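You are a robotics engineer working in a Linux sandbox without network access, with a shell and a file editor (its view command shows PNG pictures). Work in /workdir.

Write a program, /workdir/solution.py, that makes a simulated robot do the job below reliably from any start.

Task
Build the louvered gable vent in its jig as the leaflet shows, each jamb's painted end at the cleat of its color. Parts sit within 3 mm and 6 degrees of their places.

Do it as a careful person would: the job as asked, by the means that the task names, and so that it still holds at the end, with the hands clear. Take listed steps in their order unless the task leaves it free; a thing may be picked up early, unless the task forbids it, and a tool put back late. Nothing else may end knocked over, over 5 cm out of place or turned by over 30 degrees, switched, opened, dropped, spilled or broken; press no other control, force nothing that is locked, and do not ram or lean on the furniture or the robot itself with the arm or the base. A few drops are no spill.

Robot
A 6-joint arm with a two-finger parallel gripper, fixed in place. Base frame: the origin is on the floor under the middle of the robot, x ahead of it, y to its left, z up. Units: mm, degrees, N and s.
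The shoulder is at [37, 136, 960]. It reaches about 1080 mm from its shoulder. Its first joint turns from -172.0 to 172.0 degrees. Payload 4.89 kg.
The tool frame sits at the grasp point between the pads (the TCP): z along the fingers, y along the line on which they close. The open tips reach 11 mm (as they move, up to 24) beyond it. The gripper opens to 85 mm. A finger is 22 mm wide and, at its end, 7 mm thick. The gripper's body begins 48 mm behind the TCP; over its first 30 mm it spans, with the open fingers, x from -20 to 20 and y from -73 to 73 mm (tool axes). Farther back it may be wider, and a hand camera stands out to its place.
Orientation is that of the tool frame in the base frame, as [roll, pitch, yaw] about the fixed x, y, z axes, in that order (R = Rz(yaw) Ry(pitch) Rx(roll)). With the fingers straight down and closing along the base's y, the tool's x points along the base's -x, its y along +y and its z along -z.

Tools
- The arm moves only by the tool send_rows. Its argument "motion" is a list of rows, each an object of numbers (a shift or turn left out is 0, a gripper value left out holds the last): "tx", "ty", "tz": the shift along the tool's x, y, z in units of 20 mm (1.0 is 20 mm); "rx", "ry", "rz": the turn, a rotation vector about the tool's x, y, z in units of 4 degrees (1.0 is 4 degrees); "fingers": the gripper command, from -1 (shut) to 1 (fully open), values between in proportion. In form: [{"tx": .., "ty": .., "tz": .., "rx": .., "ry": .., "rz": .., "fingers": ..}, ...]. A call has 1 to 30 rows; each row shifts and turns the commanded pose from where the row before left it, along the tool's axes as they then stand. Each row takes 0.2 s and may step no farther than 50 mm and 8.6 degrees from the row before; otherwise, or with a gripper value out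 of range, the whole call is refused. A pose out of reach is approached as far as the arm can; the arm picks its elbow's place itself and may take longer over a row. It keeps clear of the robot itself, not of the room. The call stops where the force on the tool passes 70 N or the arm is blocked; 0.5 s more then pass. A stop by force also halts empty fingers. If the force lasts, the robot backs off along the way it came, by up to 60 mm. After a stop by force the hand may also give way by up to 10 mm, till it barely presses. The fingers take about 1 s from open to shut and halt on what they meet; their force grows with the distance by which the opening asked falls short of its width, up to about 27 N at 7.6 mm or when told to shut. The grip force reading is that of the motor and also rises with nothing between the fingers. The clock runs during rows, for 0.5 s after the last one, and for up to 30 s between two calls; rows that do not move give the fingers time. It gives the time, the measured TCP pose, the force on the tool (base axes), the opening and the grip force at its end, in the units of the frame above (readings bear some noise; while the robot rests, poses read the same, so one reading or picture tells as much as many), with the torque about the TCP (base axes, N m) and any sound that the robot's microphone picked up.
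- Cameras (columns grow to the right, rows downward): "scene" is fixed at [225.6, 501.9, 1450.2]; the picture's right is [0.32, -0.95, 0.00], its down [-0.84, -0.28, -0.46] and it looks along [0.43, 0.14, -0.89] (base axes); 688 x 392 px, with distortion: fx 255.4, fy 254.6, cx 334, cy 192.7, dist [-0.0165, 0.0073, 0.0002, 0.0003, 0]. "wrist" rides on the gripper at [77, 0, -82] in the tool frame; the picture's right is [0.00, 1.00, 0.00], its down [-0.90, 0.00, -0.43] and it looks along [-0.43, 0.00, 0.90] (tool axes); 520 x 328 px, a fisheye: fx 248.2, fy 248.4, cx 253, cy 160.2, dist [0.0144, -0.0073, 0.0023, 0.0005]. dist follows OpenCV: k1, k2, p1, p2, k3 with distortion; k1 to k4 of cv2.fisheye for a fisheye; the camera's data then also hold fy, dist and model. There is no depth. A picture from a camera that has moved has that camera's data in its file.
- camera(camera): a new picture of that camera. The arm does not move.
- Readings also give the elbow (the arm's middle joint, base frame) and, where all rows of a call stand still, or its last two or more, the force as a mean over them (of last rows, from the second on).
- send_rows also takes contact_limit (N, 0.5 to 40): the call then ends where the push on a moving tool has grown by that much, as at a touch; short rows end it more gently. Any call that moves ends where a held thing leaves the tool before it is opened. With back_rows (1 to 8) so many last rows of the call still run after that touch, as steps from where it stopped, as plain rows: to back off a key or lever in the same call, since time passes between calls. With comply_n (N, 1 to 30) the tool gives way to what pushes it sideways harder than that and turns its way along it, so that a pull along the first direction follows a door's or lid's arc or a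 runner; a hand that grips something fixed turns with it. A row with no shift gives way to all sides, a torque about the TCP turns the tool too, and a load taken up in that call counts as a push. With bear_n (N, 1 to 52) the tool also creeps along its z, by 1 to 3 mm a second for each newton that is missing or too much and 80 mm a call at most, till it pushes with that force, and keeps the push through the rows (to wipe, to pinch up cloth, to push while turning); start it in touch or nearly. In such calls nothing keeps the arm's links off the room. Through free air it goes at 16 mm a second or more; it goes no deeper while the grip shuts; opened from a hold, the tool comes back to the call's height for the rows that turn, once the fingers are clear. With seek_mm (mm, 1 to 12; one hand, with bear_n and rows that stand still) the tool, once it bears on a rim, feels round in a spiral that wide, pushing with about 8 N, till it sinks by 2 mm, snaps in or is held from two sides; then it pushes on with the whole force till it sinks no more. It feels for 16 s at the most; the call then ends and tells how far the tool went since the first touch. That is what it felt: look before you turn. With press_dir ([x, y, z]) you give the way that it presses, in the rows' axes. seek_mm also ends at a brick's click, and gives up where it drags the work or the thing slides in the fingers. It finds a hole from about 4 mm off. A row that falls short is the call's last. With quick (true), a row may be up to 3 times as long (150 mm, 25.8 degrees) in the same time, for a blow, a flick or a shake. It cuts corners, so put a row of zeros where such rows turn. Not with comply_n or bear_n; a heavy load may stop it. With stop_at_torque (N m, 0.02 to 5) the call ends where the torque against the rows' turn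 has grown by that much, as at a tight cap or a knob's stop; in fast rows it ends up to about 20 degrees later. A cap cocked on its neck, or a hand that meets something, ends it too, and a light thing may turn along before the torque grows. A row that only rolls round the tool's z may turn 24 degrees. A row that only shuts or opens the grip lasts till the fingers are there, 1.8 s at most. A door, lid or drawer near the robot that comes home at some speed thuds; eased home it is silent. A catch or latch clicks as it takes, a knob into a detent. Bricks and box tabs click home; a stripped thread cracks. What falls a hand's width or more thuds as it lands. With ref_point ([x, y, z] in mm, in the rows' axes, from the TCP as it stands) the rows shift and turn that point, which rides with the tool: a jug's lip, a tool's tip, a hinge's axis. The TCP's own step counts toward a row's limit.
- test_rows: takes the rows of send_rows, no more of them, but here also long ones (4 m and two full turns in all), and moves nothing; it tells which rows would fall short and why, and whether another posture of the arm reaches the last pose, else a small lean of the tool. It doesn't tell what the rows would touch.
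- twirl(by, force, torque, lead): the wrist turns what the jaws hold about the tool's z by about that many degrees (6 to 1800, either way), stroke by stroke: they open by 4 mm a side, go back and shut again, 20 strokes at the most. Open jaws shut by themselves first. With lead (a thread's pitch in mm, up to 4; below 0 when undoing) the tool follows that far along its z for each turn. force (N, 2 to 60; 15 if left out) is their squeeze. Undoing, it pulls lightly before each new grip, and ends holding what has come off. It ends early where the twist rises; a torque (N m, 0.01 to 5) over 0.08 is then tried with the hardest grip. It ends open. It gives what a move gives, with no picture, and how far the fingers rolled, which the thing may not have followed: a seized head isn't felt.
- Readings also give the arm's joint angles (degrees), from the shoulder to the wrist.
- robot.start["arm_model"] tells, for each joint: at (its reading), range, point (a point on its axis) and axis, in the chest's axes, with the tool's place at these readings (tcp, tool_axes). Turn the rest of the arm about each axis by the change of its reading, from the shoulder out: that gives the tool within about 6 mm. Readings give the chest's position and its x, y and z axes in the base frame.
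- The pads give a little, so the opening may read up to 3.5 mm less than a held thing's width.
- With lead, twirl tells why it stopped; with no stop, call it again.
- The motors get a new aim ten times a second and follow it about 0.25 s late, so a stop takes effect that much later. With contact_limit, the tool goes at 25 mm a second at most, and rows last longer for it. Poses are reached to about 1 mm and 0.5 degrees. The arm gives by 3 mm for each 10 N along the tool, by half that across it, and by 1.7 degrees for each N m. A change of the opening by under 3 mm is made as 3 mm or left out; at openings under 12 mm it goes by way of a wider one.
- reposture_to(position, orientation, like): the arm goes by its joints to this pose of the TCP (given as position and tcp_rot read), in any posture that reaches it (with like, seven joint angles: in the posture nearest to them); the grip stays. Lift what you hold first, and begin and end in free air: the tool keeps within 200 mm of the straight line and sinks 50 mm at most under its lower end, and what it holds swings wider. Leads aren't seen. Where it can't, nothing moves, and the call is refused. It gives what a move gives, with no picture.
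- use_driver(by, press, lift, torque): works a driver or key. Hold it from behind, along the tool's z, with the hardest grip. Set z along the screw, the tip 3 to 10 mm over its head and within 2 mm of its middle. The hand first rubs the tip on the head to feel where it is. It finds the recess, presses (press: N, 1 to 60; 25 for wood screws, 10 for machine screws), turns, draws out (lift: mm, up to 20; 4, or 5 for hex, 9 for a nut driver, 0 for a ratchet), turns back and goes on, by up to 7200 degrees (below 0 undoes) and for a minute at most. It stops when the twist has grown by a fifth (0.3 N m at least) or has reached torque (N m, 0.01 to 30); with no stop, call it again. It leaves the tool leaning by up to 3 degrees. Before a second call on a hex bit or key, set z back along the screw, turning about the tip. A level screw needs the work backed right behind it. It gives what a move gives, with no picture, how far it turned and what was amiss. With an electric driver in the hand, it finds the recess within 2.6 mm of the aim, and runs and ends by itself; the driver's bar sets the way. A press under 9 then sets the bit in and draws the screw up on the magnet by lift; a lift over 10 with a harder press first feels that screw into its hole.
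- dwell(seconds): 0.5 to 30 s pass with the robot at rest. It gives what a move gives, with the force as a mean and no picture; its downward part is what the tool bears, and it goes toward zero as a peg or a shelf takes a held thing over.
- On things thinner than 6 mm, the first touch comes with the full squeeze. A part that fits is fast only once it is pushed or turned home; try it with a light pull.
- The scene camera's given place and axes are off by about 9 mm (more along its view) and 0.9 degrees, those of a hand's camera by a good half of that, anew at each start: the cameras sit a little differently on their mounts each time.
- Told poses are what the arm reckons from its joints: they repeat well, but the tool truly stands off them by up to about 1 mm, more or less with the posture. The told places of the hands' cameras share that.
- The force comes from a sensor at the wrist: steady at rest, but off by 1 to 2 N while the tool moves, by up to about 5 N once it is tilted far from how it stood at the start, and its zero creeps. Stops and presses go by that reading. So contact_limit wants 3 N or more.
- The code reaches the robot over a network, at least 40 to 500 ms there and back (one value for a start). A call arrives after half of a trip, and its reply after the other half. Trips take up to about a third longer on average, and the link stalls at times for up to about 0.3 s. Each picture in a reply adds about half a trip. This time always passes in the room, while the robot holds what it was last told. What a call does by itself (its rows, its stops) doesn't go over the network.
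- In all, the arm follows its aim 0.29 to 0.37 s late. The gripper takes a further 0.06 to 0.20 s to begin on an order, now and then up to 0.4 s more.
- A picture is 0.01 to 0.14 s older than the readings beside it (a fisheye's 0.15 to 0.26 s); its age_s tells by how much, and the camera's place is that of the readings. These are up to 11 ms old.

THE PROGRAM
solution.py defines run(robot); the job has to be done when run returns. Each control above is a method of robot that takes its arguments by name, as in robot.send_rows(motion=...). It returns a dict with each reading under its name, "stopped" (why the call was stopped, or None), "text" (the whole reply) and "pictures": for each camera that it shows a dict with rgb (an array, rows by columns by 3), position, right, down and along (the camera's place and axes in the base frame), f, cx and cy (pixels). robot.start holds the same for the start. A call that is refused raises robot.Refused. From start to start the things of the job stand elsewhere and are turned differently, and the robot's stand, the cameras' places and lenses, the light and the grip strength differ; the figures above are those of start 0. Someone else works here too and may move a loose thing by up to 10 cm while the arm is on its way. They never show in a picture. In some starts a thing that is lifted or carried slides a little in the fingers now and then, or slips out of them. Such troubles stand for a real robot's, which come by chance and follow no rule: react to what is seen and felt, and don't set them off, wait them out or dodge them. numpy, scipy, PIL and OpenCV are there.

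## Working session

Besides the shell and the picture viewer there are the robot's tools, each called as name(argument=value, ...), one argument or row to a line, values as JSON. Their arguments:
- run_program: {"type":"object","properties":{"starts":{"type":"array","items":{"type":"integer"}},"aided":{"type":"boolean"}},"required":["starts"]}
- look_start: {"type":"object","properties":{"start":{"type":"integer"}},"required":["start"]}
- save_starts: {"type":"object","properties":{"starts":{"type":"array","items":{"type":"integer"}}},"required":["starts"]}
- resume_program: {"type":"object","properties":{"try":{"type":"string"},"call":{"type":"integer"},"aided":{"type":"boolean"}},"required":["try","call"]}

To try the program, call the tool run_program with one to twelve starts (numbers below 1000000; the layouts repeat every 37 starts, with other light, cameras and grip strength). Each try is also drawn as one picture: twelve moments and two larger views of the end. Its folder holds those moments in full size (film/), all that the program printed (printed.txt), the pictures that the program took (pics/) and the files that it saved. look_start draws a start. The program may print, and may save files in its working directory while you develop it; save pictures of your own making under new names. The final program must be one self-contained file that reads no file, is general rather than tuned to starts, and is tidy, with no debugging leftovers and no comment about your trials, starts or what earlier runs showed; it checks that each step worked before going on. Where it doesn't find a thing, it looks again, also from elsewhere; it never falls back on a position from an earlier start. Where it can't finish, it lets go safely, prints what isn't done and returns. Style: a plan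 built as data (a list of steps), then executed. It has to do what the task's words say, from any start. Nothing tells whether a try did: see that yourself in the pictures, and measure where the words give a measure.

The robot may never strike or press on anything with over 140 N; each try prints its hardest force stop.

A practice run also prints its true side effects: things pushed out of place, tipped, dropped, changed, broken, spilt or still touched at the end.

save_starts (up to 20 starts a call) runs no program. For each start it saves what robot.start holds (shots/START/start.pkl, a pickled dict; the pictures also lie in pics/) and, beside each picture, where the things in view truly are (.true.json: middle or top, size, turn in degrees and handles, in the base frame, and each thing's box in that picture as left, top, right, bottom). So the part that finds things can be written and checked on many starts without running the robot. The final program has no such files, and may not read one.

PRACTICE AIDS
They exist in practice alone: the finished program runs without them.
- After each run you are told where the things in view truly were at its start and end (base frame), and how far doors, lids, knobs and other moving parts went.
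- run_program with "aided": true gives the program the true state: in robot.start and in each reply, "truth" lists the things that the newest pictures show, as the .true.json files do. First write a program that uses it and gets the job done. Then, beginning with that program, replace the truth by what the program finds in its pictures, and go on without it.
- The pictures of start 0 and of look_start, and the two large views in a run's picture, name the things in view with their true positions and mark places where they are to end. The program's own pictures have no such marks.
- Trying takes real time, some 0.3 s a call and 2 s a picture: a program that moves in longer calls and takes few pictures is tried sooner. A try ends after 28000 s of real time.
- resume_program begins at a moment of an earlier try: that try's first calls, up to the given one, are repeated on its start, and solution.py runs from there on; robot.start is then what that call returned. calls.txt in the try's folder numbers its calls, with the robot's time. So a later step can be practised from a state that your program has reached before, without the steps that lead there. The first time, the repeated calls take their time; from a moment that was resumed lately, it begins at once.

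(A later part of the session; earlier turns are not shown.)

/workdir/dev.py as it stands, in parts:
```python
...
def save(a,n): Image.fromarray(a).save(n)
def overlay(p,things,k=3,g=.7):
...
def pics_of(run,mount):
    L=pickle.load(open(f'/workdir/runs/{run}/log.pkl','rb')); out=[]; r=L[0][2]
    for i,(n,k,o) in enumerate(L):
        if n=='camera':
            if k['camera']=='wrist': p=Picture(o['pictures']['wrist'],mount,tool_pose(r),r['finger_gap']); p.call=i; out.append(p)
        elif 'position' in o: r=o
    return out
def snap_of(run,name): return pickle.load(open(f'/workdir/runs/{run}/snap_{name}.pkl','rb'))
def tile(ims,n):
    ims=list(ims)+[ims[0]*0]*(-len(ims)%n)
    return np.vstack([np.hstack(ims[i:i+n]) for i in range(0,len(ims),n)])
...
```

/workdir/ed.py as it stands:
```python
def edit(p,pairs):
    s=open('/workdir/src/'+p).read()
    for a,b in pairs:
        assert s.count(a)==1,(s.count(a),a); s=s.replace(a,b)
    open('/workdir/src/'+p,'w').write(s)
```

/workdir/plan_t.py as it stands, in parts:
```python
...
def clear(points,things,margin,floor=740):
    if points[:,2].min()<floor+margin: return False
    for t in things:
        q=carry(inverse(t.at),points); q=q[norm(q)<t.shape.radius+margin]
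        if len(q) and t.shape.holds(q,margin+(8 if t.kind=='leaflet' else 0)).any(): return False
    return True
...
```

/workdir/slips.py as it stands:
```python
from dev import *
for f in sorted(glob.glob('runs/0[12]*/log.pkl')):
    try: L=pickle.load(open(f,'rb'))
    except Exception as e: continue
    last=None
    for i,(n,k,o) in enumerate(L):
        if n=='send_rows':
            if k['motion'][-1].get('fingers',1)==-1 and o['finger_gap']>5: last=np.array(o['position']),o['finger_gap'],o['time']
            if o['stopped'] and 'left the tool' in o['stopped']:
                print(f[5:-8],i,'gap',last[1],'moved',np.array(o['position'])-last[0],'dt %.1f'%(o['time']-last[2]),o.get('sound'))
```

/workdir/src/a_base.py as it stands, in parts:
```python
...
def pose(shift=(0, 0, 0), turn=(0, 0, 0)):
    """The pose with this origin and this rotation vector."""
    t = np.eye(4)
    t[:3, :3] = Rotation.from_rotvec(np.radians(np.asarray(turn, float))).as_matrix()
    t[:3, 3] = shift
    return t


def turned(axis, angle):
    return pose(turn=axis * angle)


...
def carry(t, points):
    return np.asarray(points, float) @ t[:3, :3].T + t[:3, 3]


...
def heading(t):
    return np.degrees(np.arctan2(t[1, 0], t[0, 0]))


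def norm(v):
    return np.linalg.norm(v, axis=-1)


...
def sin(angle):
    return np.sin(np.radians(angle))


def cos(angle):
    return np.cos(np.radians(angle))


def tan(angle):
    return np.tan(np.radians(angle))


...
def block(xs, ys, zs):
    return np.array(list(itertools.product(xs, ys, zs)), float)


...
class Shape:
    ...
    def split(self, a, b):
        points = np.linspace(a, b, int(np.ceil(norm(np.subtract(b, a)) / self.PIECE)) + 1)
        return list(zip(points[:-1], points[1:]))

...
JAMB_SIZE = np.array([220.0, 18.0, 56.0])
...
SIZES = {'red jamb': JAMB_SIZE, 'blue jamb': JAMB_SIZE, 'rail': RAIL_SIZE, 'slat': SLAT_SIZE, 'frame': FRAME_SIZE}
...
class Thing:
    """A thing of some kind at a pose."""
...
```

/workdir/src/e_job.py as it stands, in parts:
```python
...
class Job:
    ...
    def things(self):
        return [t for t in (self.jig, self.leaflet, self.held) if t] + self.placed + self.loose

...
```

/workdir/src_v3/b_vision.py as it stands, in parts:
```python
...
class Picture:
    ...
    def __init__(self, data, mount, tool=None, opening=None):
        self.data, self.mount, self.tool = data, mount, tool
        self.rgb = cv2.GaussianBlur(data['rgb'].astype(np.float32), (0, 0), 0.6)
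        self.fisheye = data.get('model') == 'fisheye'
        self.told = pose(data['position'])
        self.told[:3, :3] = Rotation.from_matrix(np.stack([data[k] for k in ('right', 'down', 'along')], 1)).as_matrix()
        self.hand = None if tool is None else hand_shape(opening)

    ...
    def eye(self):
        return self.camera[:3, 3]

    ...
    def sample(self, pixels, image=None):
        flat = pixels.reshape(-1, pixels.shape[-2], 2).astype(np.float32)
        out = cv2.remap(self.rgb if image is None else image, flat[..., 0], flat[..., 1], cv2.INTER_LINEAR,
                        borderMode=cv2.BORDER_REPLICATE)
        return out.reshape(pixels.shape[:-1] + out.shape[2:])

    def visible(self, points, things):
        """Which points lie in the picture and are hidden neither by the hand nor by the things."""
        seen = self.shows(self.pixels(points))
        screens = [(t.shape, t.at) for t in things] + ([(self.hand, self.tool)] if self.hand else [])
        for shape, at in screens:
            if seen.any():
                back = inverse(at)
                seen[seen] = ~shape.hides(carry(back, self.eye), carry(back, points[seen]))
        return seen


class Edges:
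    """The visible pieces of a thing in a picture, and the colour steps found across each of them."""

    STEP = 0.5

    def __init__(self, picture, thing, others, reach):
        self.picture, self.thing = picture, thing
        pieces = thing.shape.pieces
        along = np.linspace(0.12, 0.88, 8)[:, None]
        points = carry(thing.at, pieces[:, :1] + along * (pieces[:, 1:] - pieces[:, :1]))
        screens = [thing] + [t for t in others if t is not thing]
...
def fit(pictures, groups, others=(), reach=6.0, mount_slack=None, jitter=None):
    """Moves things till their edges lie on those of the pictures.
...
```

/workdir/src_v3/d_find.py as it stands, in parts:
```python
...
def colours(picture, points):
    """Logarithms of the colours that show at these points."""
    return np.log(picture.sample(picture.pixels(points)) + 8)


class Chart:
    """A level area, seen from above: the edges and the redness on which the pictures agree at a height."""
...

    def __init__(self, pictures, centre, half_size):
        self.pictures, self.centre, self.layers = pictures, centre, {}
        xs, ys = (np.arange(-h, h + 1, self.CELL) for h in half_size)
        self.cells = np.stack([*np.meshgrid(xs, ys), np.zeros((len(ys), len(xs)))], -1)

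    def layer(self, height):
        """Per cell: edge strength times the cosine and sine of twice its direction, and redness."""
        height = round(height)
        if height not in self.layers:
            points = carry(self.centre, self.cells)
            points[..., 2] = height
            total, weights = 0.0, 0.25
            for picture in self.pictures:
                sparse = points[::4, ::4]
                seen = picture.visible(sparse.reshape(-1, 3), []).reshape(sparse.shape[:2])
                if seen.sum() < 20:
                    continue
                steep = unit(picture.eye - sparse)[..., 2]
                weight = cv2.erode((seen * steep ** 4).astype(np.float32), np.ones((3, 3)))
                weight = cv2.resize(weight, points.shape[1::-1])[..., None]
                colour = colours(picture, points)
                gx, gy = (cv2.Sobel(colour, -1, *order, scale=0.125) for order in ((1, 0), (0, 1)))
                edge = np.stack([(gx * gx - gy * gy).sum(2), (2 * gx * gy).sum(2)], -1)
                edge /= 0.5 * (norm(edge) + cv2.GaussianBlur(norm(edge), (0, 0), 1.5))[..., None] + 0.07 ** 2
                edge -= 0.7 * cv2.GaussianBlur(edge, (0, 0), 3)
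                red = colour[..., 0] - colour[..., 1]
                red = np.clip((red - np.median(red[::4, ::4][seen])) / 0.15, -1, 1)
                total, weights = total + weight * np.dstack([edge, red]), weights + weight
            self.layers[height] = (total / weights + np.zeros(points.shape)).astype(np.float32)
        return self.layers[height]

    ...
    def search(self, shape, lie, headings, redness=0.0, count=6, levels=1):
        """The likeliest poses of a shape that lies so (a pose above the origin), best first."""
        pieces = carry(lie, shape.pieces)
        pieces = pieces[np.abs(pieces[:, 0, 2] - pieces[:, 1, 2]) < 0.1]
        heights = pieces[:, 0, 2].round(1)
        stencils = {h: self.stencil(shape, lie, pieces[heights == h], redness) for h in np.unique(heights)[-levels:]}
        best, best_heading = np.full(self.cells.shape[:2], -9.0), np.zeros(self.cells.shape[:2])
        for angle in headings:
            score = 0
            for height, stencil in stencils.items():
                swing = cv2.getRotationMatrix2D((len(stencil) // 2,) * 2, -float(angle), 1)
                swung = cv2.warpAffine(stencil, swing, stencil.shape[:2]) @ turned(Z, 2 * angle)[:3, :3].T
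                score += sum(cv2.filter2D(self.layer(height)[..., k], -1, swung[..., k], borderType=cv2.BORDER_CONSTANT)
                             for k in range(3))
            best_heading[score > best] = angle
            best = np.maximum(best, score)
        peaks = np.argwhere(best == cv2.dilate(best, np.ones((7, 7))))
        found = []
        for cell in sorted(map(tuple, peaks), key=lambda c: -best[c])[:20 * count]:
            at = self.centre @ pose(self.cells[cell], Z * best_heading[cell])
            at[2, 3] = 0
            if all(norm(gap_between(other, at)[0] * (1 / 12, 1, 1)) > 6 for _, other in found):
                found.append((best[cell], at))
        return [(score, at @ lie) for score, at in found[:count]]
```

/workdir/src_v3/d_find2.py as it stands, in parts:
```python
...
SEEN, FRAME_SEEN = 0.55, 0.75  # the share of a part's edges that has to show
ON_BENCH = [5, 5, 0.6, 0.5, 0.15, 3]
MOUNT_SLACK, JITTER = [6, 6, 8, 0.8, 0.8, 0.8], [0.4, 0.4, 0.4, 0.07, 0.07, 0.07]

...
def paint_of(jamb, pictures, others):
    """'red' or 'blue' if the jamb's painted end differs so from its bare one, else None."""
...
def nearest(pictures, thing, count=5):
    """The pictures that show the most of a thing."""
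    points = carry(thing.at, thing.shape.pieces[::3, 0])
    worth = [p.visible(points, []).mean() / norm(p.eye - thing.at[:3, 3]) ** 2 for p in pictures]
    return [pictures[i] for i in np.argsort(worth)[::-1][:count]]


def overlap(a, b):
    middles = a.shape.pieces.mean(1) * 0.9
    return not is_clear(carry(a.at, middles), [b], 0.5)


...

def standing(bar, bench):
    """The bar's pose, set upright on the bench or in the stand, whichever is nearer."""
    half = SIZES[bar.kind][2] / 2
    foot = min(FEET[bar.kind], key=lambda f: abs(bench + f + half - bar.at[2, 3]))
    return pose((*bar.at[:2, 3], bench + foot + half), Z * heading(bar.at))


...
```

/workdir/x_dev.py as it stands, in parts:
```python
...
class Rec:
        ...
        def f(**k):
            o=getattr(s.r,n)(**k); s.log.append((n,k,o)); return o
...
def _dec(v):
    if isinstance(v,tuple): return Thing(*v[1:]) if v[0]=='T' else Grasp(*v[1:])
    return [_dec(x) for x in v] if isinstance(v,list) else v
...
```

run_program(
  starts=[148,149,150,151,152,153,154,155,156,157,158,159],
)

```text
start 148: the program ran to its end; ended at 703 s after 337 calls; force stops 0; side effects: none; picture: runs/025_start148/film.png
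truly, at the start (base frame, mm): red tipped jamb middle [371.0, 703.0, 773.0], turned -40.0 degrees; blue tipped jamb middle [603.0, 451.0, 773.0], turned 136.0 degrees; louver slat middle [677.0, 279.0, 772.0], turned -49.0 degrees; louver slat middle [711.0, 309.0, 772.0], turned -49.0 degrees; louver slat middle [746.0, 340.0, 772.0], turned -49.0 degrees; louver slat middle [780.0, 370.0, 772.0], turned -49.0 degrees; thick frame rail middle [815.0, 401.0, 771.0], turned -49.0 degrees; thick frame rail middle [866.0, 543.0, 765.0], turned -35.0 degrees; face frame middle [234.0, 776.0, 747.0], turned -131.0 degrees
truly, at the end (base frame, mm): red tipped jamb middle [443.0, 646.0, 785.0], turned -41.0 degrees; blue tipped jamb middle [597.0, 514.0, 785.0], turned -41.0 degrees; louver slat middle [485.0, 539.0, 781.0], turned -41.0 degrees; louver slat middle [507.0, 567.0, 781.0], turned -41.0 degrees; louver slat middle [531.0, 594.0, 781.0], turned -41.0 degrees; louver slat middle [554.0, 621.0, 781.0], turned -41.0 degrees; thick frame rail middle [461.0, 510.0, 783.0], turned -41.0 degrees; thick frame rail middle [581.0, 650.0, 783.0], turned -41.0 degrees; face frame middle [520.0, 581.0, 815.0], turned 140.0 degrees; slat stand middle [762.0, 355.0, 751.0], turned -49.0 degrees
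first slat: the arm stopped in row 4: the held thing left the tool; the commanded pose is now the measured one
The vent is built.

start 149: the program ran to its end; ended at 1051 s after 296 calls; force stops 0; side effects: none; picture: runs/025_start149/film.png
truly, at the start (base frame, mm): red tipped jamb middle [294.0, 627.0, 773.0], turned -57.0 degrees; blue tipped jamb middle [591.0, 453.0, 773.0], turned -52.0 degrees; louver slat middle [606.0, 217.0, 772.0], turned -36.0 degrees; louver slat middle [633.0, 255.0, 772.0], turned -36.0 degrees; louver slat middle [660.0, 292.0, 772.0], turned -36.0 degrees; louver slat middle [687.0, 329.0, 772.0], turned -36.0 degrees; thick frame rail middle [714.0, 367.0, 771.0], turned -36.0 degrees; thick frame rail middle [840.0, 457.0, 765.0], turned 141.0 degrees; face frame middle [181.0, 768.0, 747.0], turned 53.0 degrees
truly, at the end (base frame, mm): red tipped jamb middle [374.0, 615.0, 785.0], turned -43.0 degrees; blue tipped jamb middle [591.0, 453.0, 773.0], turned -52.0 degrees; louver slat middle [606.0, 217.0, 772.0], turned -36.0 degrees; louver slat middle [633.0, 255.0, 772.0], turned -36.0 degrees; louver slat middle [660.0, 292.0, 772.0], turned -36.0 degrees; louver slat middle [687.0, 329.0, 772.0], turned -36.0 degrees; thick frame rail middle [714.0, 367.0, 771.0], turned -36.0 degrees; thick frame rail middle [840.0, 457.0, 765.0], turned 141.0 degrees; face frame middle [181.0, 768.0, 747.0], turned 53.0 degrees; slat stand middle [674.0, 311.0, 751.0], turned -36.0 degrees
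red tipped jamb: the arm stopped in row 1: the held thing left the tool; the commanded pose is now the measured one
red tipped jamb: no red jamb was found
red tipped jamb: no red jamb was found
red tipped jamb: no red jamb was found
red tipped jamb: no red jamb was found
red tipped jamb: no red jamb was found
red tipped jamb: no red jamb was found
red tipped jamb: no red jamb was found
red tipped jamb: no red jamb was found
Stopped: given up after 9 attempts.
Not done: red tipped jamb, blue tipped jamb, rail at the painted ends, rail at the bare ends, first slat, second slat, third slat, fourth slat, face frame.

start 150: the program ran to its end; ended at 666 s after 303 calls; force stops 0; side effects: none; picture: runs/025_start150/film.png
truly, at the start (base frame, mm): red tipped jamb middle [497.0, 627.0, 773.0], turned -47.0 degrees; blue tipped jamb middle [821.0, 522.0, 773.0], turned -146.0 degrees; louver slat middle [703.0, 207.0, 772.0], turned -42.0 degrees; louver slat middle [734.0, 241.0, 772.0], turned -42.0 degrees; louver slat middle [765.0, 275.0, 772.0], turned -42.0 degrees; louver slat middle [796.0, 309.0, 772.0], turned -42.0 degrees; thick frame rail middle [826.0, 343.0, 771.0], turned -42.0 degrees; thick frame rail middle [995.0, 375.0, 765.0], turned -44.0 degrees; face frame middle [405.0, 804.0, 747.0], turned -130.0 degrees
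truly, at the end (base frame, mm): red tipped jamb middle [531.0, 590.0, 785.0], turned -46.0 degrees; blue tipped jamb middle [672.0, 445.0, 785.0], turned -46.0 degrees; louver slat middle [563.0, 479.0, 781.0], turned -46.0 degrees; louver slat middle [588.0, 504.0, 781.0], turned -46.0 degrees; louver slat middle [614.0, 529.0, 781.0], turned -46.0 degrees; louver slat middle [640.0, 554.0, 781.0], turned -46.0 degrees; thick frame rail middle [536.0, 454.0, 783.0], turned -46.0 degrees; thick frame rail middle [668.0, 582.0, 783.0], turned -46.0 degrees; face frame middle [602.0, 517.0, 815.0], turned 134.0 degrees; slat stand middle [780.0, 292.0, 751.0], turned -42.0 degrees
The vent is built.

start 151: the program ran to its end; ended at 597 s after 299 calls; force stops 0; side effects: none; picture: runs/025_start151/film.png
truly, at the start (base frame, mm): red tipped jamb middle [288.0, 619.0, 773.0], turned -47.0 degrees; blue tipped jamb middle [645.0, 480.0, 773.0], turned -44.0 degrees; louver slat middle [597.0, 209.0, 772.0], turned -50.0 degrees; louver slat middle [632.0, 239.0, 772.0], turned -50.0 degrees; louver slat middle [668.0, 268.0, 772.0], turned -50.0 degrees; louver slat middle [703.0, 298.0, 772.0], turned -50.0 degrees; thick frame rail middle [818.0, 431.0, 765.0], turned 137.0 degrees; thick frame rail middle [773.0, 357.0, 771.0], turned -50.0 degrees; face frame middle [219.0, 794.0, 747.0], turned -51.0 degrees; slat stand middle [685.0, 283.0, 751.0], turned -50.0 degrees
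truly, at the end (base frame, mm): red tipped jamb middle [367.0, 616.0, 785.0], turned -44.0 degrees; blue tipped jamb middle [513.0, 475.0, 785.0], turned -44.0 degrees; louver slat middle [402.0, 506.0, 781.0], turned -44.0 degrees; louver slat middle [427.0, 532.0, 781.0], turned -44.0 degrees; louver slat middle [452.0, 558.0, 781.0], turned -44.0 degrees; louver slat middle [477.0, 584.0, 781.0], turned -44.0 degrees; thick frame rail middle [505.0, 611.0, 783.0], turned 136.0 degrees; thick frame rail middle [376.0, 479.0, 783.0], turned -44.0 degrees; face frame middle [440.0, 545.0, 815.0], turned -44.0 degrees; slat stand middle [685.0, 283.0, 751.0], turned -50.0 degrees
The vent is built.

start 152: the program ran to its end; ended at 709 s after 336 calls; force stops 0; side effects: none; picture: runs/025_start152/film.png
truly, at the start (base frame, mm): red tipped jamb middle [357.0, 672.0, 773.0], turned 148.0 degrees; blue tipped jamb middle [551.0, 413.0, 773.0], turned -40.0 degrees; louver slat middle [668.0, 224.0, 772.0], turned -27.0 degrees; louver slat middle [689.0, 265.0, 772.0], turned -27.0 degrees; louver slat middle [710.0, 306.0, 772.0], turned -27.0 degrees; louver slat middle [731.0, 347.0, 772.0], turned -27.0 degrees; thick frame rail middle [752.0, 388.0, 771.0], turned -27.0 degrees; thick frame rail middle [872.0, 515.0, 765.0], turned 160.0 degrees; face frame middle [215.0, 783.0, 747.0], turned -40.0 degrees; slat stand middle [721.0, 326.0, 751.0], turned -27.0 degrees
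truly, at the end (base frame, mm): red tipped jamb middle [391.0, 612.0, 785.0], turned -39.0 degrees; blue tipped jamb middle [548.0, 484.0, 785.0], turned -39.0 degrees; louver slat middle [436.0, 506.0, 781.0], turned -39.0 degrees; louver slat middle [458.0, 534.0, 781.0], turned -39.0 degrees; louver slat middle [480.0, 562.0, 781.0], turned -39.0 degrees; louver slat middle [504.0, 589.0, 781.0], turned -39.0 degrees; thick frame rail middle [412.0, 477.0, 783.0], turned -39.0 degrees; thick frame rail middle [528.0, 620.0, 783.0], turned 141.0 degrees; face frame middle [469.0, 548.0, 815.0], turned -39.0 degrees; slat stand middle [721.0, 326.0, 751.0], turned -27.0 degrees
second slat: the arm stopped in row 6: the held thing left the tool; the commanded pose is now the measured one
The vent is built.

start 153: the program ran to its end; ended at 892 s after 287 calls; force stops 0; side effects: none; picture: runs/025_start153/film.png
truly, at the start (base frame, mm): red tipped jamb middle [448.0, 663.0, 773.0], turned -52.0 degrees; blue tipped jamb middle [688.0, 381.0, 773.0], turned -47.0 degrees; louver slat middle [769.0, 211.0, 772.0], turned -33.0 degrees; louver slat middle [794.0, 250.0, 772.0], turned -33.0 degrees; louver slat middle [819.0, 289.0, 772.0], turned -33.0 degrees; louver slat middle [844.0, 327.0, 772.0], turned -33.0 degrees; thick frame rail middle [869.0, 366.0, 771.0], turned -33.0 degrees; thick frame rail middle [893.0, 405.0, 771.0], turned -33.0 degrees; face frame middle [298.0, 755.0, 747.0], turned -49.0 degrees; slat stand middle [831.0, 308.0, 751.0], turned -33.0 degrees
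truly, at the end (base frame, mm): red tipped jamb middle [441.0, 654.0, 750.0], turned -50.0 degrees; blue tipped jamb middle [688.0, 381.0, 773.0], turned -47.0 degrees; louver slat middle [769.0, 211.0, 772.0], turned -33.0 degrees; louver slat middle [794.0, 250.0, 772.0], turned -33.0 degrees; louver slat middle [819.0, 289.0, 772.0], turned -33.0 degrees; louver slat middle [844.0, 327.0, 772.0], turned -33.0 degrees; thick frame rail middle [869.0, 366.0, 771.0], turned -33.0 degrees; thick frame rail middle [893.0, 405.0, 771.0], turned -33.0 degrees; face frame middle [298.0, 755.0, 747.0], turned -49.0 degrees; slat stand middle [831.0, 308.0, 751.0], turned -33.0 degrees
red tipped jamb: the arm stopped in row 6: the held thing left the tool; the commanded pose is now the measured one
red tipped jamb: no red jamb was found
red tipped jamb: no red jamb was found
red tipped jamb: no red jamb was found
red tipped jamb: no red jamb was found
red tipped jamb: no red jamb was found
red tipped jamb: no red jamb was found
red tipped jamb: no red jamb was found
red tipped jamb: no red jamb was found
Stopped: given up after 9 attempts.
Not done: red tipped jamb, blue tipped jamb, rail at the painted ends, rail at the bare ends, first slat, second slat, third slat, fourth slat, face frame.

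start 154: the program ran to its end; ended at 865 s after 367 calls; force stops 0; side effects: none; picture: runs/025_start154/film.png
truly, at the start (base frame, mm): red tipped jamb middle [378.0, 533.0, 773.0], turned 138.0 degrees; blue tipped jamb middle [684.0, 398.0, 773.0], turned -50.0 degrees; louver slat middle [691.0, 191.0, 772.0], turned -48.0 degrees; louver slat middle [726.0, 222.0, 772.0], turned -48.0 degrees; louver slat middle [760.0, 253.0, 772.0], turned -48.0 degrees; louver slat middle [794.0, 283.0, 772.0], turned -48.0 degrees; thick frame rail middle [908.0, 481.0, 765.0], turned 164.0 degrees; thick frame rail middle [863.0, 345.0, 771.0], turned -48.0 degrees; face frame middle [294.0, 721.0, 747.0], turned -48.0 degrees; slat stand middle [777.0, 268.0, 751.0], turned -48.0 degrees
truly, at the end (base frame, mm): red tipped jamb middle [466.0, 565.0, 785.0], turned -43.0 degrees; blue tipped jamb middle [613.0, 426.0, 785.0], turned -43.0 degrees; louver slat middle [502.0, 456.0, 781.0], turned -43.0 degrees; louver slat middle [527.0, 482.0, 781.0], turned -43.0 degrees; louver slat middle [551.0, 508.0, 781.0], turned -43.0 degrees; louver slat middle [576.0, 534.0, 781.0], turned -43.0 degrees; thick frame rail middle [602.0, 563.0, 783.0], turned 137.0 degrees; thick frame rail middle [476.0, 429.0, 783.0], turned -43.0 degrees; face frame middle [540.0, 495.0, 815.0], turned -43.0 degrees; slat stand middle [777.0, 268.0, 751.0], turned -48.0 degrees
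red tipped jamb: the red jamb was not gripped at the right place
The vent is built.

start 155: the program ran to its end; ended at 661 s after 285 calls; force stops 0; side effects: none; picture: runs/025_start155/film.png
truly, at the start (base frame, mm): red tipped jamb middle [332.0, 732.0, 773.0], turned -49.0 degrees; blue tipped jamb middle [674.0, 588.0, 773.0], turned -50.0 degrees; louver slat middle [588.0, 283.0, 772.0], turned -44.0 degrees; louver slat middle [620.0, 317.0, 772.0], turned -44.0 degrees; louver slat middle [652.0, 350.0, 772.0], turned -44.0 degrees; louver slat middle [684.0, 383.0, 772.0], turned -44.0 degrees; thick frame rail middle [716.0, 416.0, 771.0], turned -44.0 degrees; thick frame rail middle [889.0, 451.0, 765.0], turned -33.0 degrees; face frame middle [258.0, 892.0, 747.0], turned -48.0 degrees
truly, at the end (base frame, mm): red tipped jamb middle [404.0, 699.0, 785.0], turned -46.0 degrees; blue tipped jamb middle [545.0, 554.0, 785.0], turned -46.0 degrees; louver slat middle [436.0, 589.0, 781.0], turned -46.0 degrees; louver slat middle [461.0, 614.0, 781.0], turned -46.0 degrees; louver slat middle [487.0, 639.0, 781.0], turned -46.0 degrees; louver slat middle [513.0, 664.0, 781.0], turned -46.0 degrees; thick frame rail middle [409.0, 563.0, 783.0], turned -46.0 degrees; thick frame rail middle [541.0, 691.0, 783.0], turned -46.0 degrees; face frame middle [475.0, 627.0, 815.0], turned 134.0 degrees; slat stand middle [668.0, 366.0, 751.0], turned -44.0 degrees
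The vent is built.

start 156: the program ran to its end; ended at 583 s after 287 calls; force stops 0; side effects: none; picture: runs/025_start156/film.png
truly, at the start (base frame, mm): red tipped jamb middle [329.0, 641.0, 773.0], turned -40.0 degrees; blue tipped jamb middle [664.0, 455.0, 773.0], turned 151.0 degrees; louver slat middle [622.0, 213.0, 772.0], turned -54.0 degrees; louver slat middle [660.0, 239.0, 772.0], turned -54.0 degrees; louver slat middle [697.0, 266.0, 772.0], turned -54.0 degrees; louver slat middle [735.0, 293.0, 772.0], turned -54.0 degrees; thick frame rail middle [876.0, 449.0, 765.0], turned -10.0 degrees; thick frame rail middle [809.0, 347.0, 771.0], turned -54.0 degrees; face frame middle [199.0, 744.0, 747.0], turned -45.0 degrees; slat stand middle [716.0, 280.0, 751.0], turned -54.0 degrees
truly, at the end (base frame, mm): red tipped jamb middle [409.0, 604.0, 785.0], turned -45.0 degrees; blue tipped jamb middle [554.0, 461.0, 785.0], turned -45.0 degrees; louver slat middle [443.0, 494.0, 781.0], turned -45.0 degrees; louver slat middle [468.0, 520.0, 781.0], turned -45.0 degrees; louver slat middle [493.0, 546.0, 781.0], turned -45.0 degrees; louver slat middle [519.0, 571.0, 781.0], turned -45.0 degrees; thick frame rail middle [547.0, 598.0, 783.0], turned -45.0 degrees; thick frame rail middle [417.0, 468.0, 783.0], turned -45.0 degrees; face frame middle [481.0, 532.0, 815.0], turned -45.0 degrees; slat stand middle [716.0, 280.0, 751.0], turned -54.0 degrees
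The vent is built.

start 157: the program ran to its end; ended at 649 s after 308 calls; force stops 0; side effects: none; picture: runs/025_start157/film.png
truly, at the start (base frame, mm): red tipped jamb middle [430.0, 487.0, 773.0], turned 123.0 degrees; blue tipped jamb middle [711.0, 311.0, 773.0], turned 123.0 degrees; louver slat middle [731.0, 88.0, 772.0], turned -55.0 degrees; louver slat middle [769.0, 114.0, 772.0], turned -55.0 degrees; louver slat middle [807.0, 141.0, 772.0], turned -55.0 degrees; louver slat middle [844.0, 167.0, 772.0], turned -55.0 degrees; thick frame rail middle [882.0, 193.0, 771.0], turned -55.0 degrees; thick frame rail middle [920.0, 220.0, 771.0], turned -55.0 degrees; face frame middle [359.0, 666.0, 747.0], turned -49.0 degrees
truly, at the end (base frame, mm): red tipped jamb middle [520.0, 489.0, 785.0], turned -50.0 degrees; blue tipped jamb middle [651.0, 334.0, 785.0], turned -50.0 degrees; louver slat middle [543.0, 377.0, 781.0], turned -50.0 degrees; louver slat middle [571.0, 400.0, 781.0], turned -50.0 degrees; louver slat middle [598.0, 423.0, 781.0], turned -50.0 degrees; louver slat middle [626.0, 446.0, 781.0], turned -50.0 degrees; thick frame rail middle [515.0, 353.0, 783.0], turned -50.0 degrees; thick frame rail middle [656.0, 471.0, 783.0], turned -50.0 degrees; face frame middle [586.0, 412.0, 815.0], turned -50.0 degrees; slat stand middle [825.0, 154.0, 751.0], turned -55.0 degrees
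The vent is built.

start 158: the program ran to its end; ended at 806 s after 371 calls; force stops 0; side effects: none; picture: runs/025_start158/film.png
truly, at the start (base frame, mm): red tipped jamb middle [509.0, 637.0, 773.0], turned -53.0 degrees; blue tipped jamb middle [748.0, 391.0, 773.0], turned -66.0 degrees; louver slat middle [771.0, 201.0, 772.0], turned -53.0 degrees; louver slat middle [808.0, 229.0, 772.0], turned -53.0 degrees; louver slat middle [845.0, 257.0, 772.0], turned -53.0 degrees; louver slat middle [881.0, 284.0, 772.0], turned -53.0 degrees; thick frame rail middle [918.0, 312.0, 771.0], turned -53.0 degrees; thick frame rail middle [841.0, 586.0, 765.0], turned 126.0 degrees; face frame middle [432.0, 789.0, 747.0], turned -50.0 degrees
truly, at the end (base frame, mm): red tipped jamb middle [594.0, 615.0, 785.0], turned -52.0 degrees; blue tipped jamb middle [719.0, 456.0, 785.0], turned -52.0 degrees; louver slat middle [614.0, 501.0, 781.0], turned -52.0 degrees; louver slat middle [643.0, 524.0, 781.0], turned -52.0 degrees; louver slat middle [670.0, 547.0, 781.0], turned -52.0 degrees; louver slat middle [699.0, 568.0, 781.0], turned -52.0 degrees; thick frame rail middle [584.0, 479.0, 783.0], turned -52.0 degrees; thick frame rail middle [729.0, 592.0, 783.0], turned 128.0 degrees; face frame middle [656.0, 535.0, 815.0], turned 128.0 degrees; slat stand middle [863.0, 270.0, 751.0], turned -53.0 degrees
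fourth slat: the arm stopped in row 6: the held thing left the tool; the commanded pose is now the measured one
face frame: the arm stopped in row 5: the held thing left the tool; the commanded pose is now the measured one
The vent is built.

start 159: the program ran to its end; ended at 622 s after 313 calls; force stops 0; side effects: none; picture: runs/025_start159/film.png
truly, at the start (base frame, mm): red tipped jamb middle [490.0, 664.0, 773.0], turned -60.0 degrees; blue tipped jamb middle [590.0, 347.0, 773.0], turned -65.0 degrees; louver slat middle [680.0, 185.0, 772.0], turned -58.0 degrees; louver slat middle [719.0, 209.0, 772.0], turned -58.0 degrees; louver slat middle [758.0, 233.0, 772.0], turned -58.0 degrees; louver slat middle [797.0, 257.0, 772.0], turned -58.0 degrees; thick frame rail middle [836.0, 281.0, 771.0], turned -58.0 degrees; thick frame rail middle [876.0, 305.0, 771.0], turned -58.0 degrees; face frame middle [356.0, 799.0, 747.0], turned -55.0 degrees
truly, at the end (base frame, mm): red tipped jamb middle [483.0, 593.0, 785.0], turned -51.0 degrees; blue tipped jamb middle [610.0, 435.0, 785.0], turned -51.0 degrees; louver slat middle [504.0, 480.0, 781.0], turned -51.0 degrees; louver slat middle [532.0, 503.0, 781.0], turned -51.0 degrees; louver slat middle [560.0, 525.0, 781.0], turned -51.0 degrees; louver slat middle [588.0, 548.0, 781.0], turned -51.0 degrees; thick frame rail middle [474.0, 457.0, 783.0], turned -51.0 degrees; thick frame rail middle [618.0, 573.0, 783.0], turned -51.0 degrees; face frame middle [547.0, 514.0, 815.0], turned -51.0 degrees; slat stand middle [778.0, 245.0, 751.0], turned -58.0 degrees
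The vent is built.
```

```bash
cd /workdir; head -20 runs/025_start149/notes.txt | cut -c1-200; echo; head -8 runs/025_start153/notes.txt | cut -c1-200; cat calls.py; python slips.py | tail -6
```

```text
bearings 1.66 9 ((3.34 2.24 -0.84) (-0.35 -0.18 0.33)) (446.6 545.4 751.9)
pick red jamb 13.2 (0.00 0.00 0.00) 0.87 #27
   end 0.95 True
   lifted 0.75 -0.08 18.0
    touch 9.71 (0.30 -0.60 4.20)
 settle -0.29 (0.80 0.30 0.40)
 check (0.80 30.6) ((0.27 0.04 0.02) (-0.03 0.01 -0.04)) jig (-0.24 0.58 0.44)  #37
TROUBLE the arm stopped in row 1: the held thing left the tool; the commanded pose is now the measured one #41 0.00
survey (frame slat rail blue jamb rail slat slat slat)
TROUBLE no red jamb was found #69 85.3
survey (frame rail blue jamb rail slat slat slat slat)
TROUBLE no red jamb was found #97 85.3
survey (frame rail rail slat slat blue jamb slat slat)
TROUBLE no red jamb was found #125 85.3
survey (frame rail blue jamb slat slat slat rail slat)
TROUBLE no red jamb was found #153 85.3
survey (frame rail rail blue jamb slat slat slat slat)
TROUBLE no red jamb was found #181 85.3
survey (frame slat rail blue jamb slat slat slat rail)
TROUBLE no red jamb was found #209 85.3

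bearings 1.51 9 ((5.00 2.16 5.10) (0.35 -0.09 0.15)) (546.6 532.9 752.5)
pick red jamb 13.2 (0.00 0.00 0.00) 0.78 #27
   end 0.82 True
TROUBLE the arm stopped in row 6: the held thing left the tool; the commanded pose is now the measured one #32 0.00
survey (frame slat blue jamb slat rail slat rail slat)
TROUBLE no red jamb was found #60 84.8
survey (frame blue jamb slat slat rail rail slat slat)
TROUBLE no red jamb was found #88 84.8
from dev import *
run=sys.argv[1]; a,b=map(int,sys.argv[2:4])
L=pickle.load(open(f'runs/{run}/log.pkl','rb'))
for i in range(a,min(b+1,len(L))):
    n,k,o=L[i]
    if 'position' in o: print(i,n,len(k.get('motion',[])),{x:v for x,v in k.items() if x!='motion'},o['time'],o['position'],o['tcp_rot'],o['force'],o['finger_gap'],(o['stopped'] or '')[:45])
    else: print(i,n,k)
025_start148 145 gap 8.0 moved [  0.1  -0.3 107.8] dt 3.6 None
025_start149 41 gap 18.0 moved [ 83.1 -16.8  36.7] dt 24.7 None
025_start152 185 gap 8.1 moved [-37.2  41.8 121.3] dt 4.4 None
025_start153 32 gap 18.0 moved [ 0.2  0.4 30. ] dt 2.2 None
025_start158 238 gap 8.2 moved [ 0.4  0.1 30.1] dt 2.2 None
025_start158 306 gap 32.0 moved [ -0.2  -1.2 126.7] dt 4.3 None
```

```bash
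cd /workdir && python calls.py 025_start149 30 45; python calls.py 025_start153 27 36; python - <<'EOF'
from dev import *
a=[p for p in pics_of('025_start149',np.eye(4)) if p.call>=42][:1]+[p for p in pics_of('025_start149',np.eye(4)) if p.call>=46][3:4]
b=[p for p in pics_of('025_start153',np.eye(4)) if p.call>=33][:1]+[p for p in pics_of('025_start153',np.eye(4)) if p.call>=37][5:6]
save(tile([(255*(p.data['rgb']/255.)**.7).astype(np.uint8) for p in a+b],2),'v.png')
EOF
```

```text
30 send_rows 2 {} 129.2 [265.0, 608.3, 795.7] [-179.9, -0.3, -147.1] [-0.4, -0.3, 1.0] 18.0 
31 camera {'camera': 'wrist'}
32 send_rows 6 {} 132.3 [265.1, 608.5, 825.9] [-179.9, -0.3, -147.1] [0.0, 0.6, -0.8] 18.0 
33 camera {'camera': 'wrist'}
34 send_rows 15 {} 137.1 [387.1, 555.0, 853.3] [-179.9, -0.4, -132.8] [-0.3, 0.3, -0.1] 18.0 
35 send_rows 21 {'contact_limit': 4} 141.8 [387.2, 555.2, 813.3] [-179.9, -0.3, -132.8] [0.3, -0.6, 4.2] 18.0 stopped in row 18: the force on the tool chan
36 send_rows 5 {'contact_limit': 4} 143.5 [386.8, 554.8, 813.3] [-179.9, -0.3, -132.9] [0.8, 0.3, 0.4] 18.0 stopped in row 3: the force on the tool chang
37 camera {'camera': 'wrist'}
38 send_rows 4 {} 146.3 [386.7, 554.6, 831.4] [-179.9, -0.4, -132.8] [-0.4, -0.2, -0.4] 18.0 
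39 send_rows 12 {'contact_limit': 6} 149.8 [349.4, 589.1, 838.5] [-179.9, -0.4, -132.8] [0.0, 0.1, -0.7] 18.0 
40 send_rows 5 {} 151.9 [352.4, 587.2, 832.8] [-179.4, -0.2, -132.9] [4.4, -6.4, 10.1] 0.0 
41 send_rows 1 {} 153.9 [348.1, 591.5, 832.4] [179.8, -0.4, -131.5] [0.6, -0.4, 1.3] 0.0 stopped in row 1: the held thing left the too
42 camera {'camera': 'wrist'}
43 camera {'camera': 'scene'}
44 send_rows 2 {} 157.0 [348.3, 591.4, 832.3] [179.8, -0.4, -131.5] [0.1, -0.3, 0.2] 8.1 
45 send_rows 6 {} 159.4 [348.6, 591.7, 877.0] [179.8, -0.4, -131.5] [0.4, 0.1, -0.2] 8.1 
27 camera {'camera': 'wrist'}
28 send_rows 4 {} 111.2 [421.4, 643.4, 831.6] [-179.9, -0.1, -142.7] [0.7, 0.5, 1.2] 31.6 
29 send_rows 9 {'contact_limit': 6} 113.7 [421.9, 643.9, 795.9] [-179.9, -0.1, -142.7] [0.9, 0.1, 0.8] 31.6 
30 send_rows 2 {} 115.5 [421.9, 643.9, 796.0] [-179.9, -0.1, -142.2] [1.1, 0.6, 1.5] 18.0 
31 camera {'camera': 'wrist'}
32 send_rows 6 {} 117.7 [422.1, 644.3, 826.0] [-179.9, -0.1, -142.2] [0.3, 0.4, 0.8] 0.0 stopped in row 6: the held thing left the too
33 camera {'camera': 'wrist'}
34 camera {'camera': 'scene'}
35 send_rows 2 {} 119.4 [422.1, 644.3, 825.9] [-179.9, -0.1, -142.2] [0.7, 0.3, 0.5] 8.0 
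36 send_rows 6 {} 121.3 [422.4, 644.1, 871.1] [-179.9, -0.1, -142.2] [0.3, 0.5, 0.5] 8.0 
```

View /workdir/v.png

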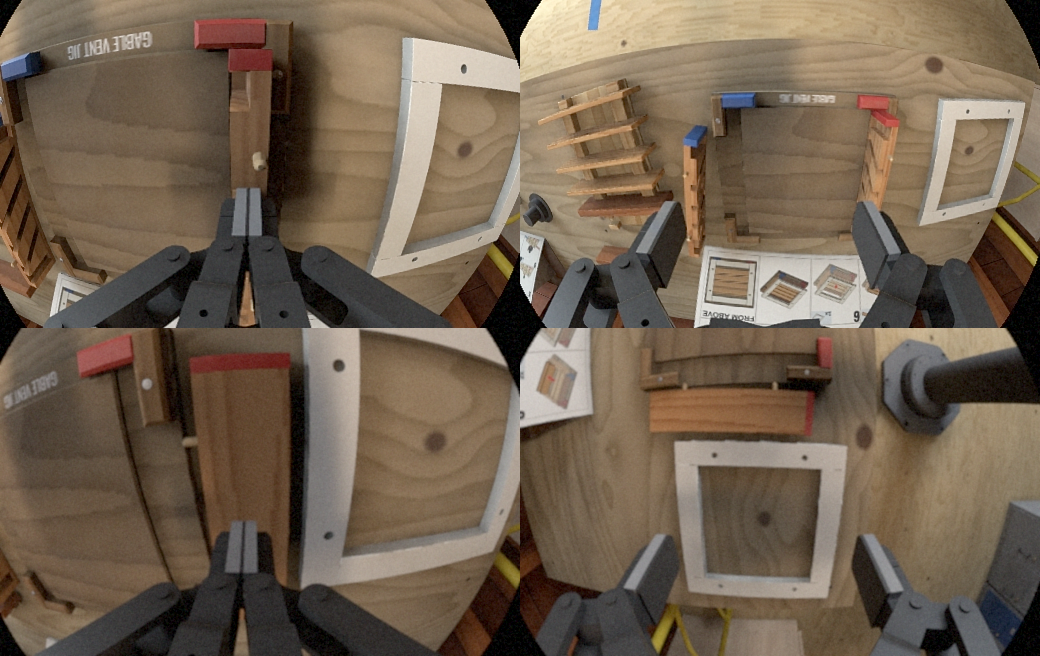

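```bash
cd /workdir && python - <<'EOF'
from ed import edit
edit('d_find.py',[
('''    def __init__(self, pictures, centre, half_size):
        self.pictures, self.centre, self.layers = pictures, centre, {}
''','''    def __init__(self, pictures, centre, half_size, left_out=()):
        self.pictures, self.centre, self.layers = pictures, centre, {}
        self.masks = {p: p.mask_without(left_out) for p in pictures if left_out}
'''),
('''                colour = colours(picture, points)
''','''                if self.masks:
                    weight *= picture.sample(picture.pixels(points), self.masks[picture])[..., None]
                colour = colours(picture, points)
'''),
('''        return [(score, at @ lie) for score, at in found[:count]]
''','''        return [(score, at @ lie) for score, at in found[:count]]

    def search_tumbled(self, size, floor, count):
        """The poses, in any attitude above the floor, at which the four long edges of a bar show best."""
        rise, stretch, margin = 5.0, 10, 14        # mm between layers, cells to a stretch of line, cells of padding
        stack = np.stack([self.layer(floor + rise * k)[..., :2] for k in range(26)], 2)
        side = len(stack)
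        corners = block([0], (-size[1] / 2, size[1] / 2), (-size[2] / 2, size[2] / 2))
        rolls = {roll: np.round(carry(turned(X, roll), corners)[:, 1:] / (self.CELL, rise)).astype(int)
                 for roll in range(0, 180, 10)}
        found = []
        for angle in range(0, 180, 2):
            lines = cv2.warpAffine(stack @ -np.float32([cos(2 * angle), sin(2 * angle)]),
                                   cv2.getRotationMatrix2D((side // 2,) * 2, angle, 1), (side, side))
            lines = lines[:, :side // stretch * stretch].reshape(side, -1, stretch, lines.shape[2]).mean(2)
            lines = np.pad(lines, ((margin, margin), (0, 0), (margin, margin)))
            for pitch in range(-21, 22, 3):
                climb = np.round((np.arange(10) - 4.5) * stretch * self.CELL * tan(pitch) / rise).astype(int)
                whole = sum(np.roll(lines[:, k:lines.shape[1] - 9 + k], -up, 2) for k, up in enumerate(climb))
                for roll, offsets in rolls.items():
                    lowest = max(0, climb.max() + offsets[:, 1].max() - 1)
                    score = sum((0.6 if up < 0 else 1.0) * whole[margin + across:margin + across + side, :,
                                                                 margin + up + lowest:up - margin]
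                                for across, up in offsets)
                    row, first, level = np.unravel_index(score.argmax(), score.shape)
                    middle = np.multiply(((first + 5) * stretch - side // 2, row - side // 2, 0), self.CELL)
                    found.append((score.max(), angle, pitch, roll, middle + Z * (floor + rise * (level + lowest))))
        poses = []
        for _, angle, pitch, roll, middle in sorted(found, key=lambda f: -f[0])[:100 * count]:
            at = self.centre @ turned(Z, angle) @ pose(middle, -Y * pitch) @ turned(X, roll)
            outline = carry(at, block((-size[0] / 2, size[0] / 2), [0], (-size[2] / 2, size[2] / 2)))
            if all(norm((outline - other) * (1, 1, 0.6)).max() > 9 for _, other in poses):
                poses.append((at, outline))
        return [at for at, _ in poses[:count]]
''')])
edit('b_vision.py',[('''        return seen


class Edges''','''        return seen

    def mask_without(self, things):
        """An image of ones, with zeros along the edges of these things."""
        mask = np.ones(self.rgb.shape[:2], np.float32)
        for thing in things:
            pieces = carry(thing.at, thing.shape.pieces)
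            pixels = self.pixels(pieces[self.visible(pieces.mean(1), things)])
            cv2.polylines(mask, list(np.round(pixels).astype(np.int32)), False, 0, 5)
        return mask


class Edges''')])
edit('d_find2.py',[('''def standing(bar, bench):''','''def find_fallen(pictures, bench, last, known):
    """The bar of this kind that fits best near where it was last seen, however it lies."""
    size, near = SIZES[last.kind], nearest(pictures, last, 7)
    chart = Chart(near, pose((*last.at[:2, 3], 0)), (230, 230), known)
    flips = [turned(axis, 180) for axis in (0 * X, X, Y, Z)]
    rated = {}
    for at, flip in itertools.product(chart.search_tumbled(size, bench, 12), flips if 'jamb' in last.kind else flips[:1]):
        bar = Thing(last.kind, at @ flip)
        for reach in (10, 5, 3):
            share, count = fit(near, [([bar], TUMBLED if reach < 10 else [15, 1, 1, 1, 0.5, 0.5])], known, reach)[bar]
        if is_likely(bar, near, known) and carry(bar.at, bar.shape.corners)[:, 2].min() > bench - 4:
            rated[bar] = count * (share - 0.5)
            find_fallen.log.append((rated[bar], share, count, bar))  # DEV
    return sorted(rated, key=rated.get)[-1:]
find_fallen.log = []  # DEV


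def is_likely(bar, pictures, known):
    """Whether a bar is clear of what is known to be there and, if it is a jamb, shows its paint."""
    painted = 'jamb' not in bar.kind or paint_of(bar, pictures, known) == bar.kind.split()[0]
    return painted and not any(overlap(bar, t) for t in known)


def standing(bar, bench):'''),
("ON_BENCH = [5, 5, 0.6, 0.5, 0.15, 3]\n","ON_BENCH, TUMBLED = [5, 5, 0.6, 0.5, 0.15, 3], [8, 4, 4, 8, 2, 2]\n")])
EOF
cat > fall.py <<'EOF'
from dev import *
def load(run,call):
    """job state at the last snapshot before the call, and the next survey's pictures"""
    sn=sorted(int(f.split('_')[-1][:-4]) for f in glob.glob(f'runs/{run}/snap_*.pkl'))
    d=snap_of(run,max(s for s in sn if s<call)); mount=d['arm']['mount']
    job={k:_dec(v) for k,v in d.items() if k!='arm'}
    return job,[p for p in pics_of(run,mount) if p.call>call]
def att(b): return 'at %s head %.0f pitch %.0f roll %.0f'%(b.at[:3,3].round(),heading(b.at),np.degrees(np.arcsin(b.at[2,0])),np.degrees(np.arctan2(b.at[2,1],b.at[2,2])))
if __name__=='__main__':
  ims=[]
  for run,call,skip,kind in (('025_start153',32,1,'red jamb'),('025_start149',41,1,'red jamb'),('024_start117',222,3,'rail')):
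    job,P=load(run,call); L=pickle.load(open(f'runs/{run}/log.pkl','rb'))
    P=P[skip:skip+12]; 
    taken=min((t for t in job['loose'] if t.kind==kind),key=lambda t:norm(t.at[:2,3]))
    known=[job['jig']]+job['placed']+[t for t in job['loose'] if t is not taken]
    last=Thing(kind,pose(L[call][2]['position']))
    t=time.time(); find_fallen.log.clear(); r=find_fallen(P,740,last,known); print(run,time.time()-t)
    for sc,sh,n,b in sorted(find_fallen.log,key=lambda f:-f[0])[:7]: print('  %.1f %.2f %.0f'%(sc,sh,n),att(b))
    if r: ims+=[overlay(p,r,k=1) for p in nearest(P,r[0],2)]
  save(tile(ims,2),'v.png')
EOF
OMP_NUM_THREADS=1 python fall.py
```

```text
Traceback (most recent call last):
  File "/workdir/fall.py", line 12, in <module>
    job,P=load(run,call); L=pickle.load(open(f'runs/{run}/log.pkl','rb'))
          ~~~~^^^^^^^^^^
  File "/workdir/fall.py", line 6, in load
    job={k:_dec(v) for k,v in d.items() if k!='arm'}
           ^^^^
NameError: name '_dec' is not defined
```

```bash
cd /workdir && sed -i 's/^from dev import \*/from dev import *\nfrom dev import _dec/' fall.py && OMP_NUM_THREADS=1 python fall.py
```

```text
Traceback (most recent call last):
  File "/workdir/fall.py", line 18, in <module>
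    t=time.time(); find_fallen.log.clear(); r=find_fallen(P,740,last,known); print(run,time.time()-t)
                                              ~~~~~~~~~~~^^^^^^^^^^^^^^^^^^
  File "<string>", line 883, in find_fallen
  File "<string>", line 743, in search_tumbled
ValueError: operands could not be broadcast together with shapes (231,14,16) (0,14,16) 
```

```bash
cd /workdir && sed -i 's/rise, stretch, margin = 5.0, 10, 14 /rise, stretch, margin = 5.0, 10, 16 /' src/d_find.py && OMP_NUM_THREADS=1 python fall.py
```

```text
025_start153 19.7556734085083
  97.1 0.88 254 at [439. 658. 750.] head 40 pitch 0 roll 88
  96.4 0.88 254 at [439. 658. 750.] head 40 pitch 0 roll 88
  29.5 0.62 253 at [438. 660. 758.] head 40 pitch 0 roll 103
  23.6 0.60 244 at [438. 659. 758.] head 40 pitch 0 roll 103
  4.4 0.52 284 at [439. 657. 761.] head 40 pitch 0 roll 68
  -3.3 0.49 512 at [438. 658. 750.] head 40 pitch 0 roll -92
  -3.8 0.49 505 at [438. 658. 750.] head 40 pitch 0 roll -92
025_start149 18.56371307373047
024_start117 9.881374835968018
  63.3 0.95 140 at [756. 367. 766.] head 133 pitch -11 roll 92
  62.5 0.95 140 at [756. 367. 766.] head 133 pitch -11 roll 92
  61.3 0.90 152 at [756. 367. 766.] head 133 pitch -12 roll 92
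  26.5 0.67 152 at [743. 381. 760.] head 133 pitch -7 roll 92
  26.3 0.67 154 at [756. 368. 760.] head 134 pitch -4 roll 91
  25.3 0.68 140 at [757. 367. 771.] head 132 pitch -14 roll 85
  1.2 0.51 133 at [745. 380. 760.] head 132 pitch 3 roll 84
```

View /workdir/v.png

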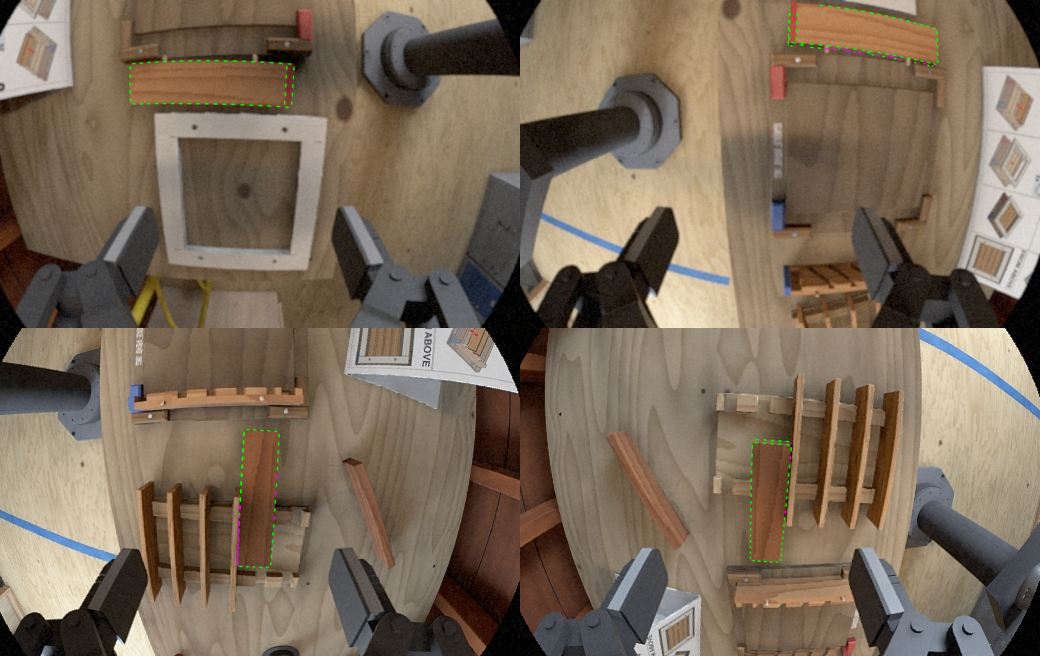

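```bash
cd /workdir && cat > t1.py <<'EOF'
from fall import *
run,call,skip,kind='025_start149',41,1,'red jamb'
job,P=load(run,call); L=pickle.load(open(f'runs/{run}/log.pkl','rb'))
P=P[skip:skip+12]
taken=min((t for t in job['loose'] if t.kind==kind),key=lambda t:norm(t.at[:2,3]))
known=[job['jig']]+job['placed']+[t for t in job['loose'] if t is not taken]
last=Thing(kind,pose(L[call][2]['position']))
near=nearest(P,last,7)
chart = Chart(near, pose((*last.at[:2, 3], 0)), (230, 230), known)
for at in chart.search_tumbled(JAMB_SIZE,740,12): print(att(Thing(kind,at)))
b=Thing(kind,job['jig'].at@pose((-101,0,28),Z*90))
for reach in (10,5,3): print(fit(near,[([b],TUMBLED)],known,reach)[b],att(b),paint_of(b,near,known),[overlap(b,t) for t in known])
save(tile([overlay(p,[b],k=1) for p in near[:4]],2),'v.png')
EOF
OMP_NUM_THREADS=1 python t1.py
```

```text
at [501. 655. 845.] head 130 pitch -3 roll 70
at [488. 670. 845.] head 130 pitch 0 roll 70
at [499. 660. 840.] head 132 pitch 3 roll 70
at [496. 669. 830.] head 128 pitch -9 roll 70
at [494. 737. 770.] head 132 pitch 0 roll 160
at [488. 681. 825.] head 126 pitch -12 roll 70
at [496. 665. 835.] head 134 pitch 9 roll 70
at [501. 733. 765.] head 130 pitch 0 roll 160
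at [499. 671. 820.] head 128 pitch -6 roll 70
at [482. 694. 815.] head 124 pitch -18 roll 70
at [270. 698. 805.] head 136 pitch -6 roll 70
at [271. 698. 800.] head 134 pitch -15 roll 70
(np.float64(0.8445855334804119), np.float64(345.17868950649535)) at [373. 613. 780.] head 47 pitch -0 roll -1 red [True, False, False, False, False, False, False, False, False]
(np.float64(0.8467682095482841), np.float64(348.40400410033135)) at [373. 613. 780.] head 47 pitch -0 roll -1 red [True, False, False, False, False, False, False, False, False]
(np.float64(0.8428728379450988), np.float64(349.7904098216601)) at [373. 613. 780.] head 47 pitch -0 roll -1 red [True, False, False, False, False, False, False, False, False]
```

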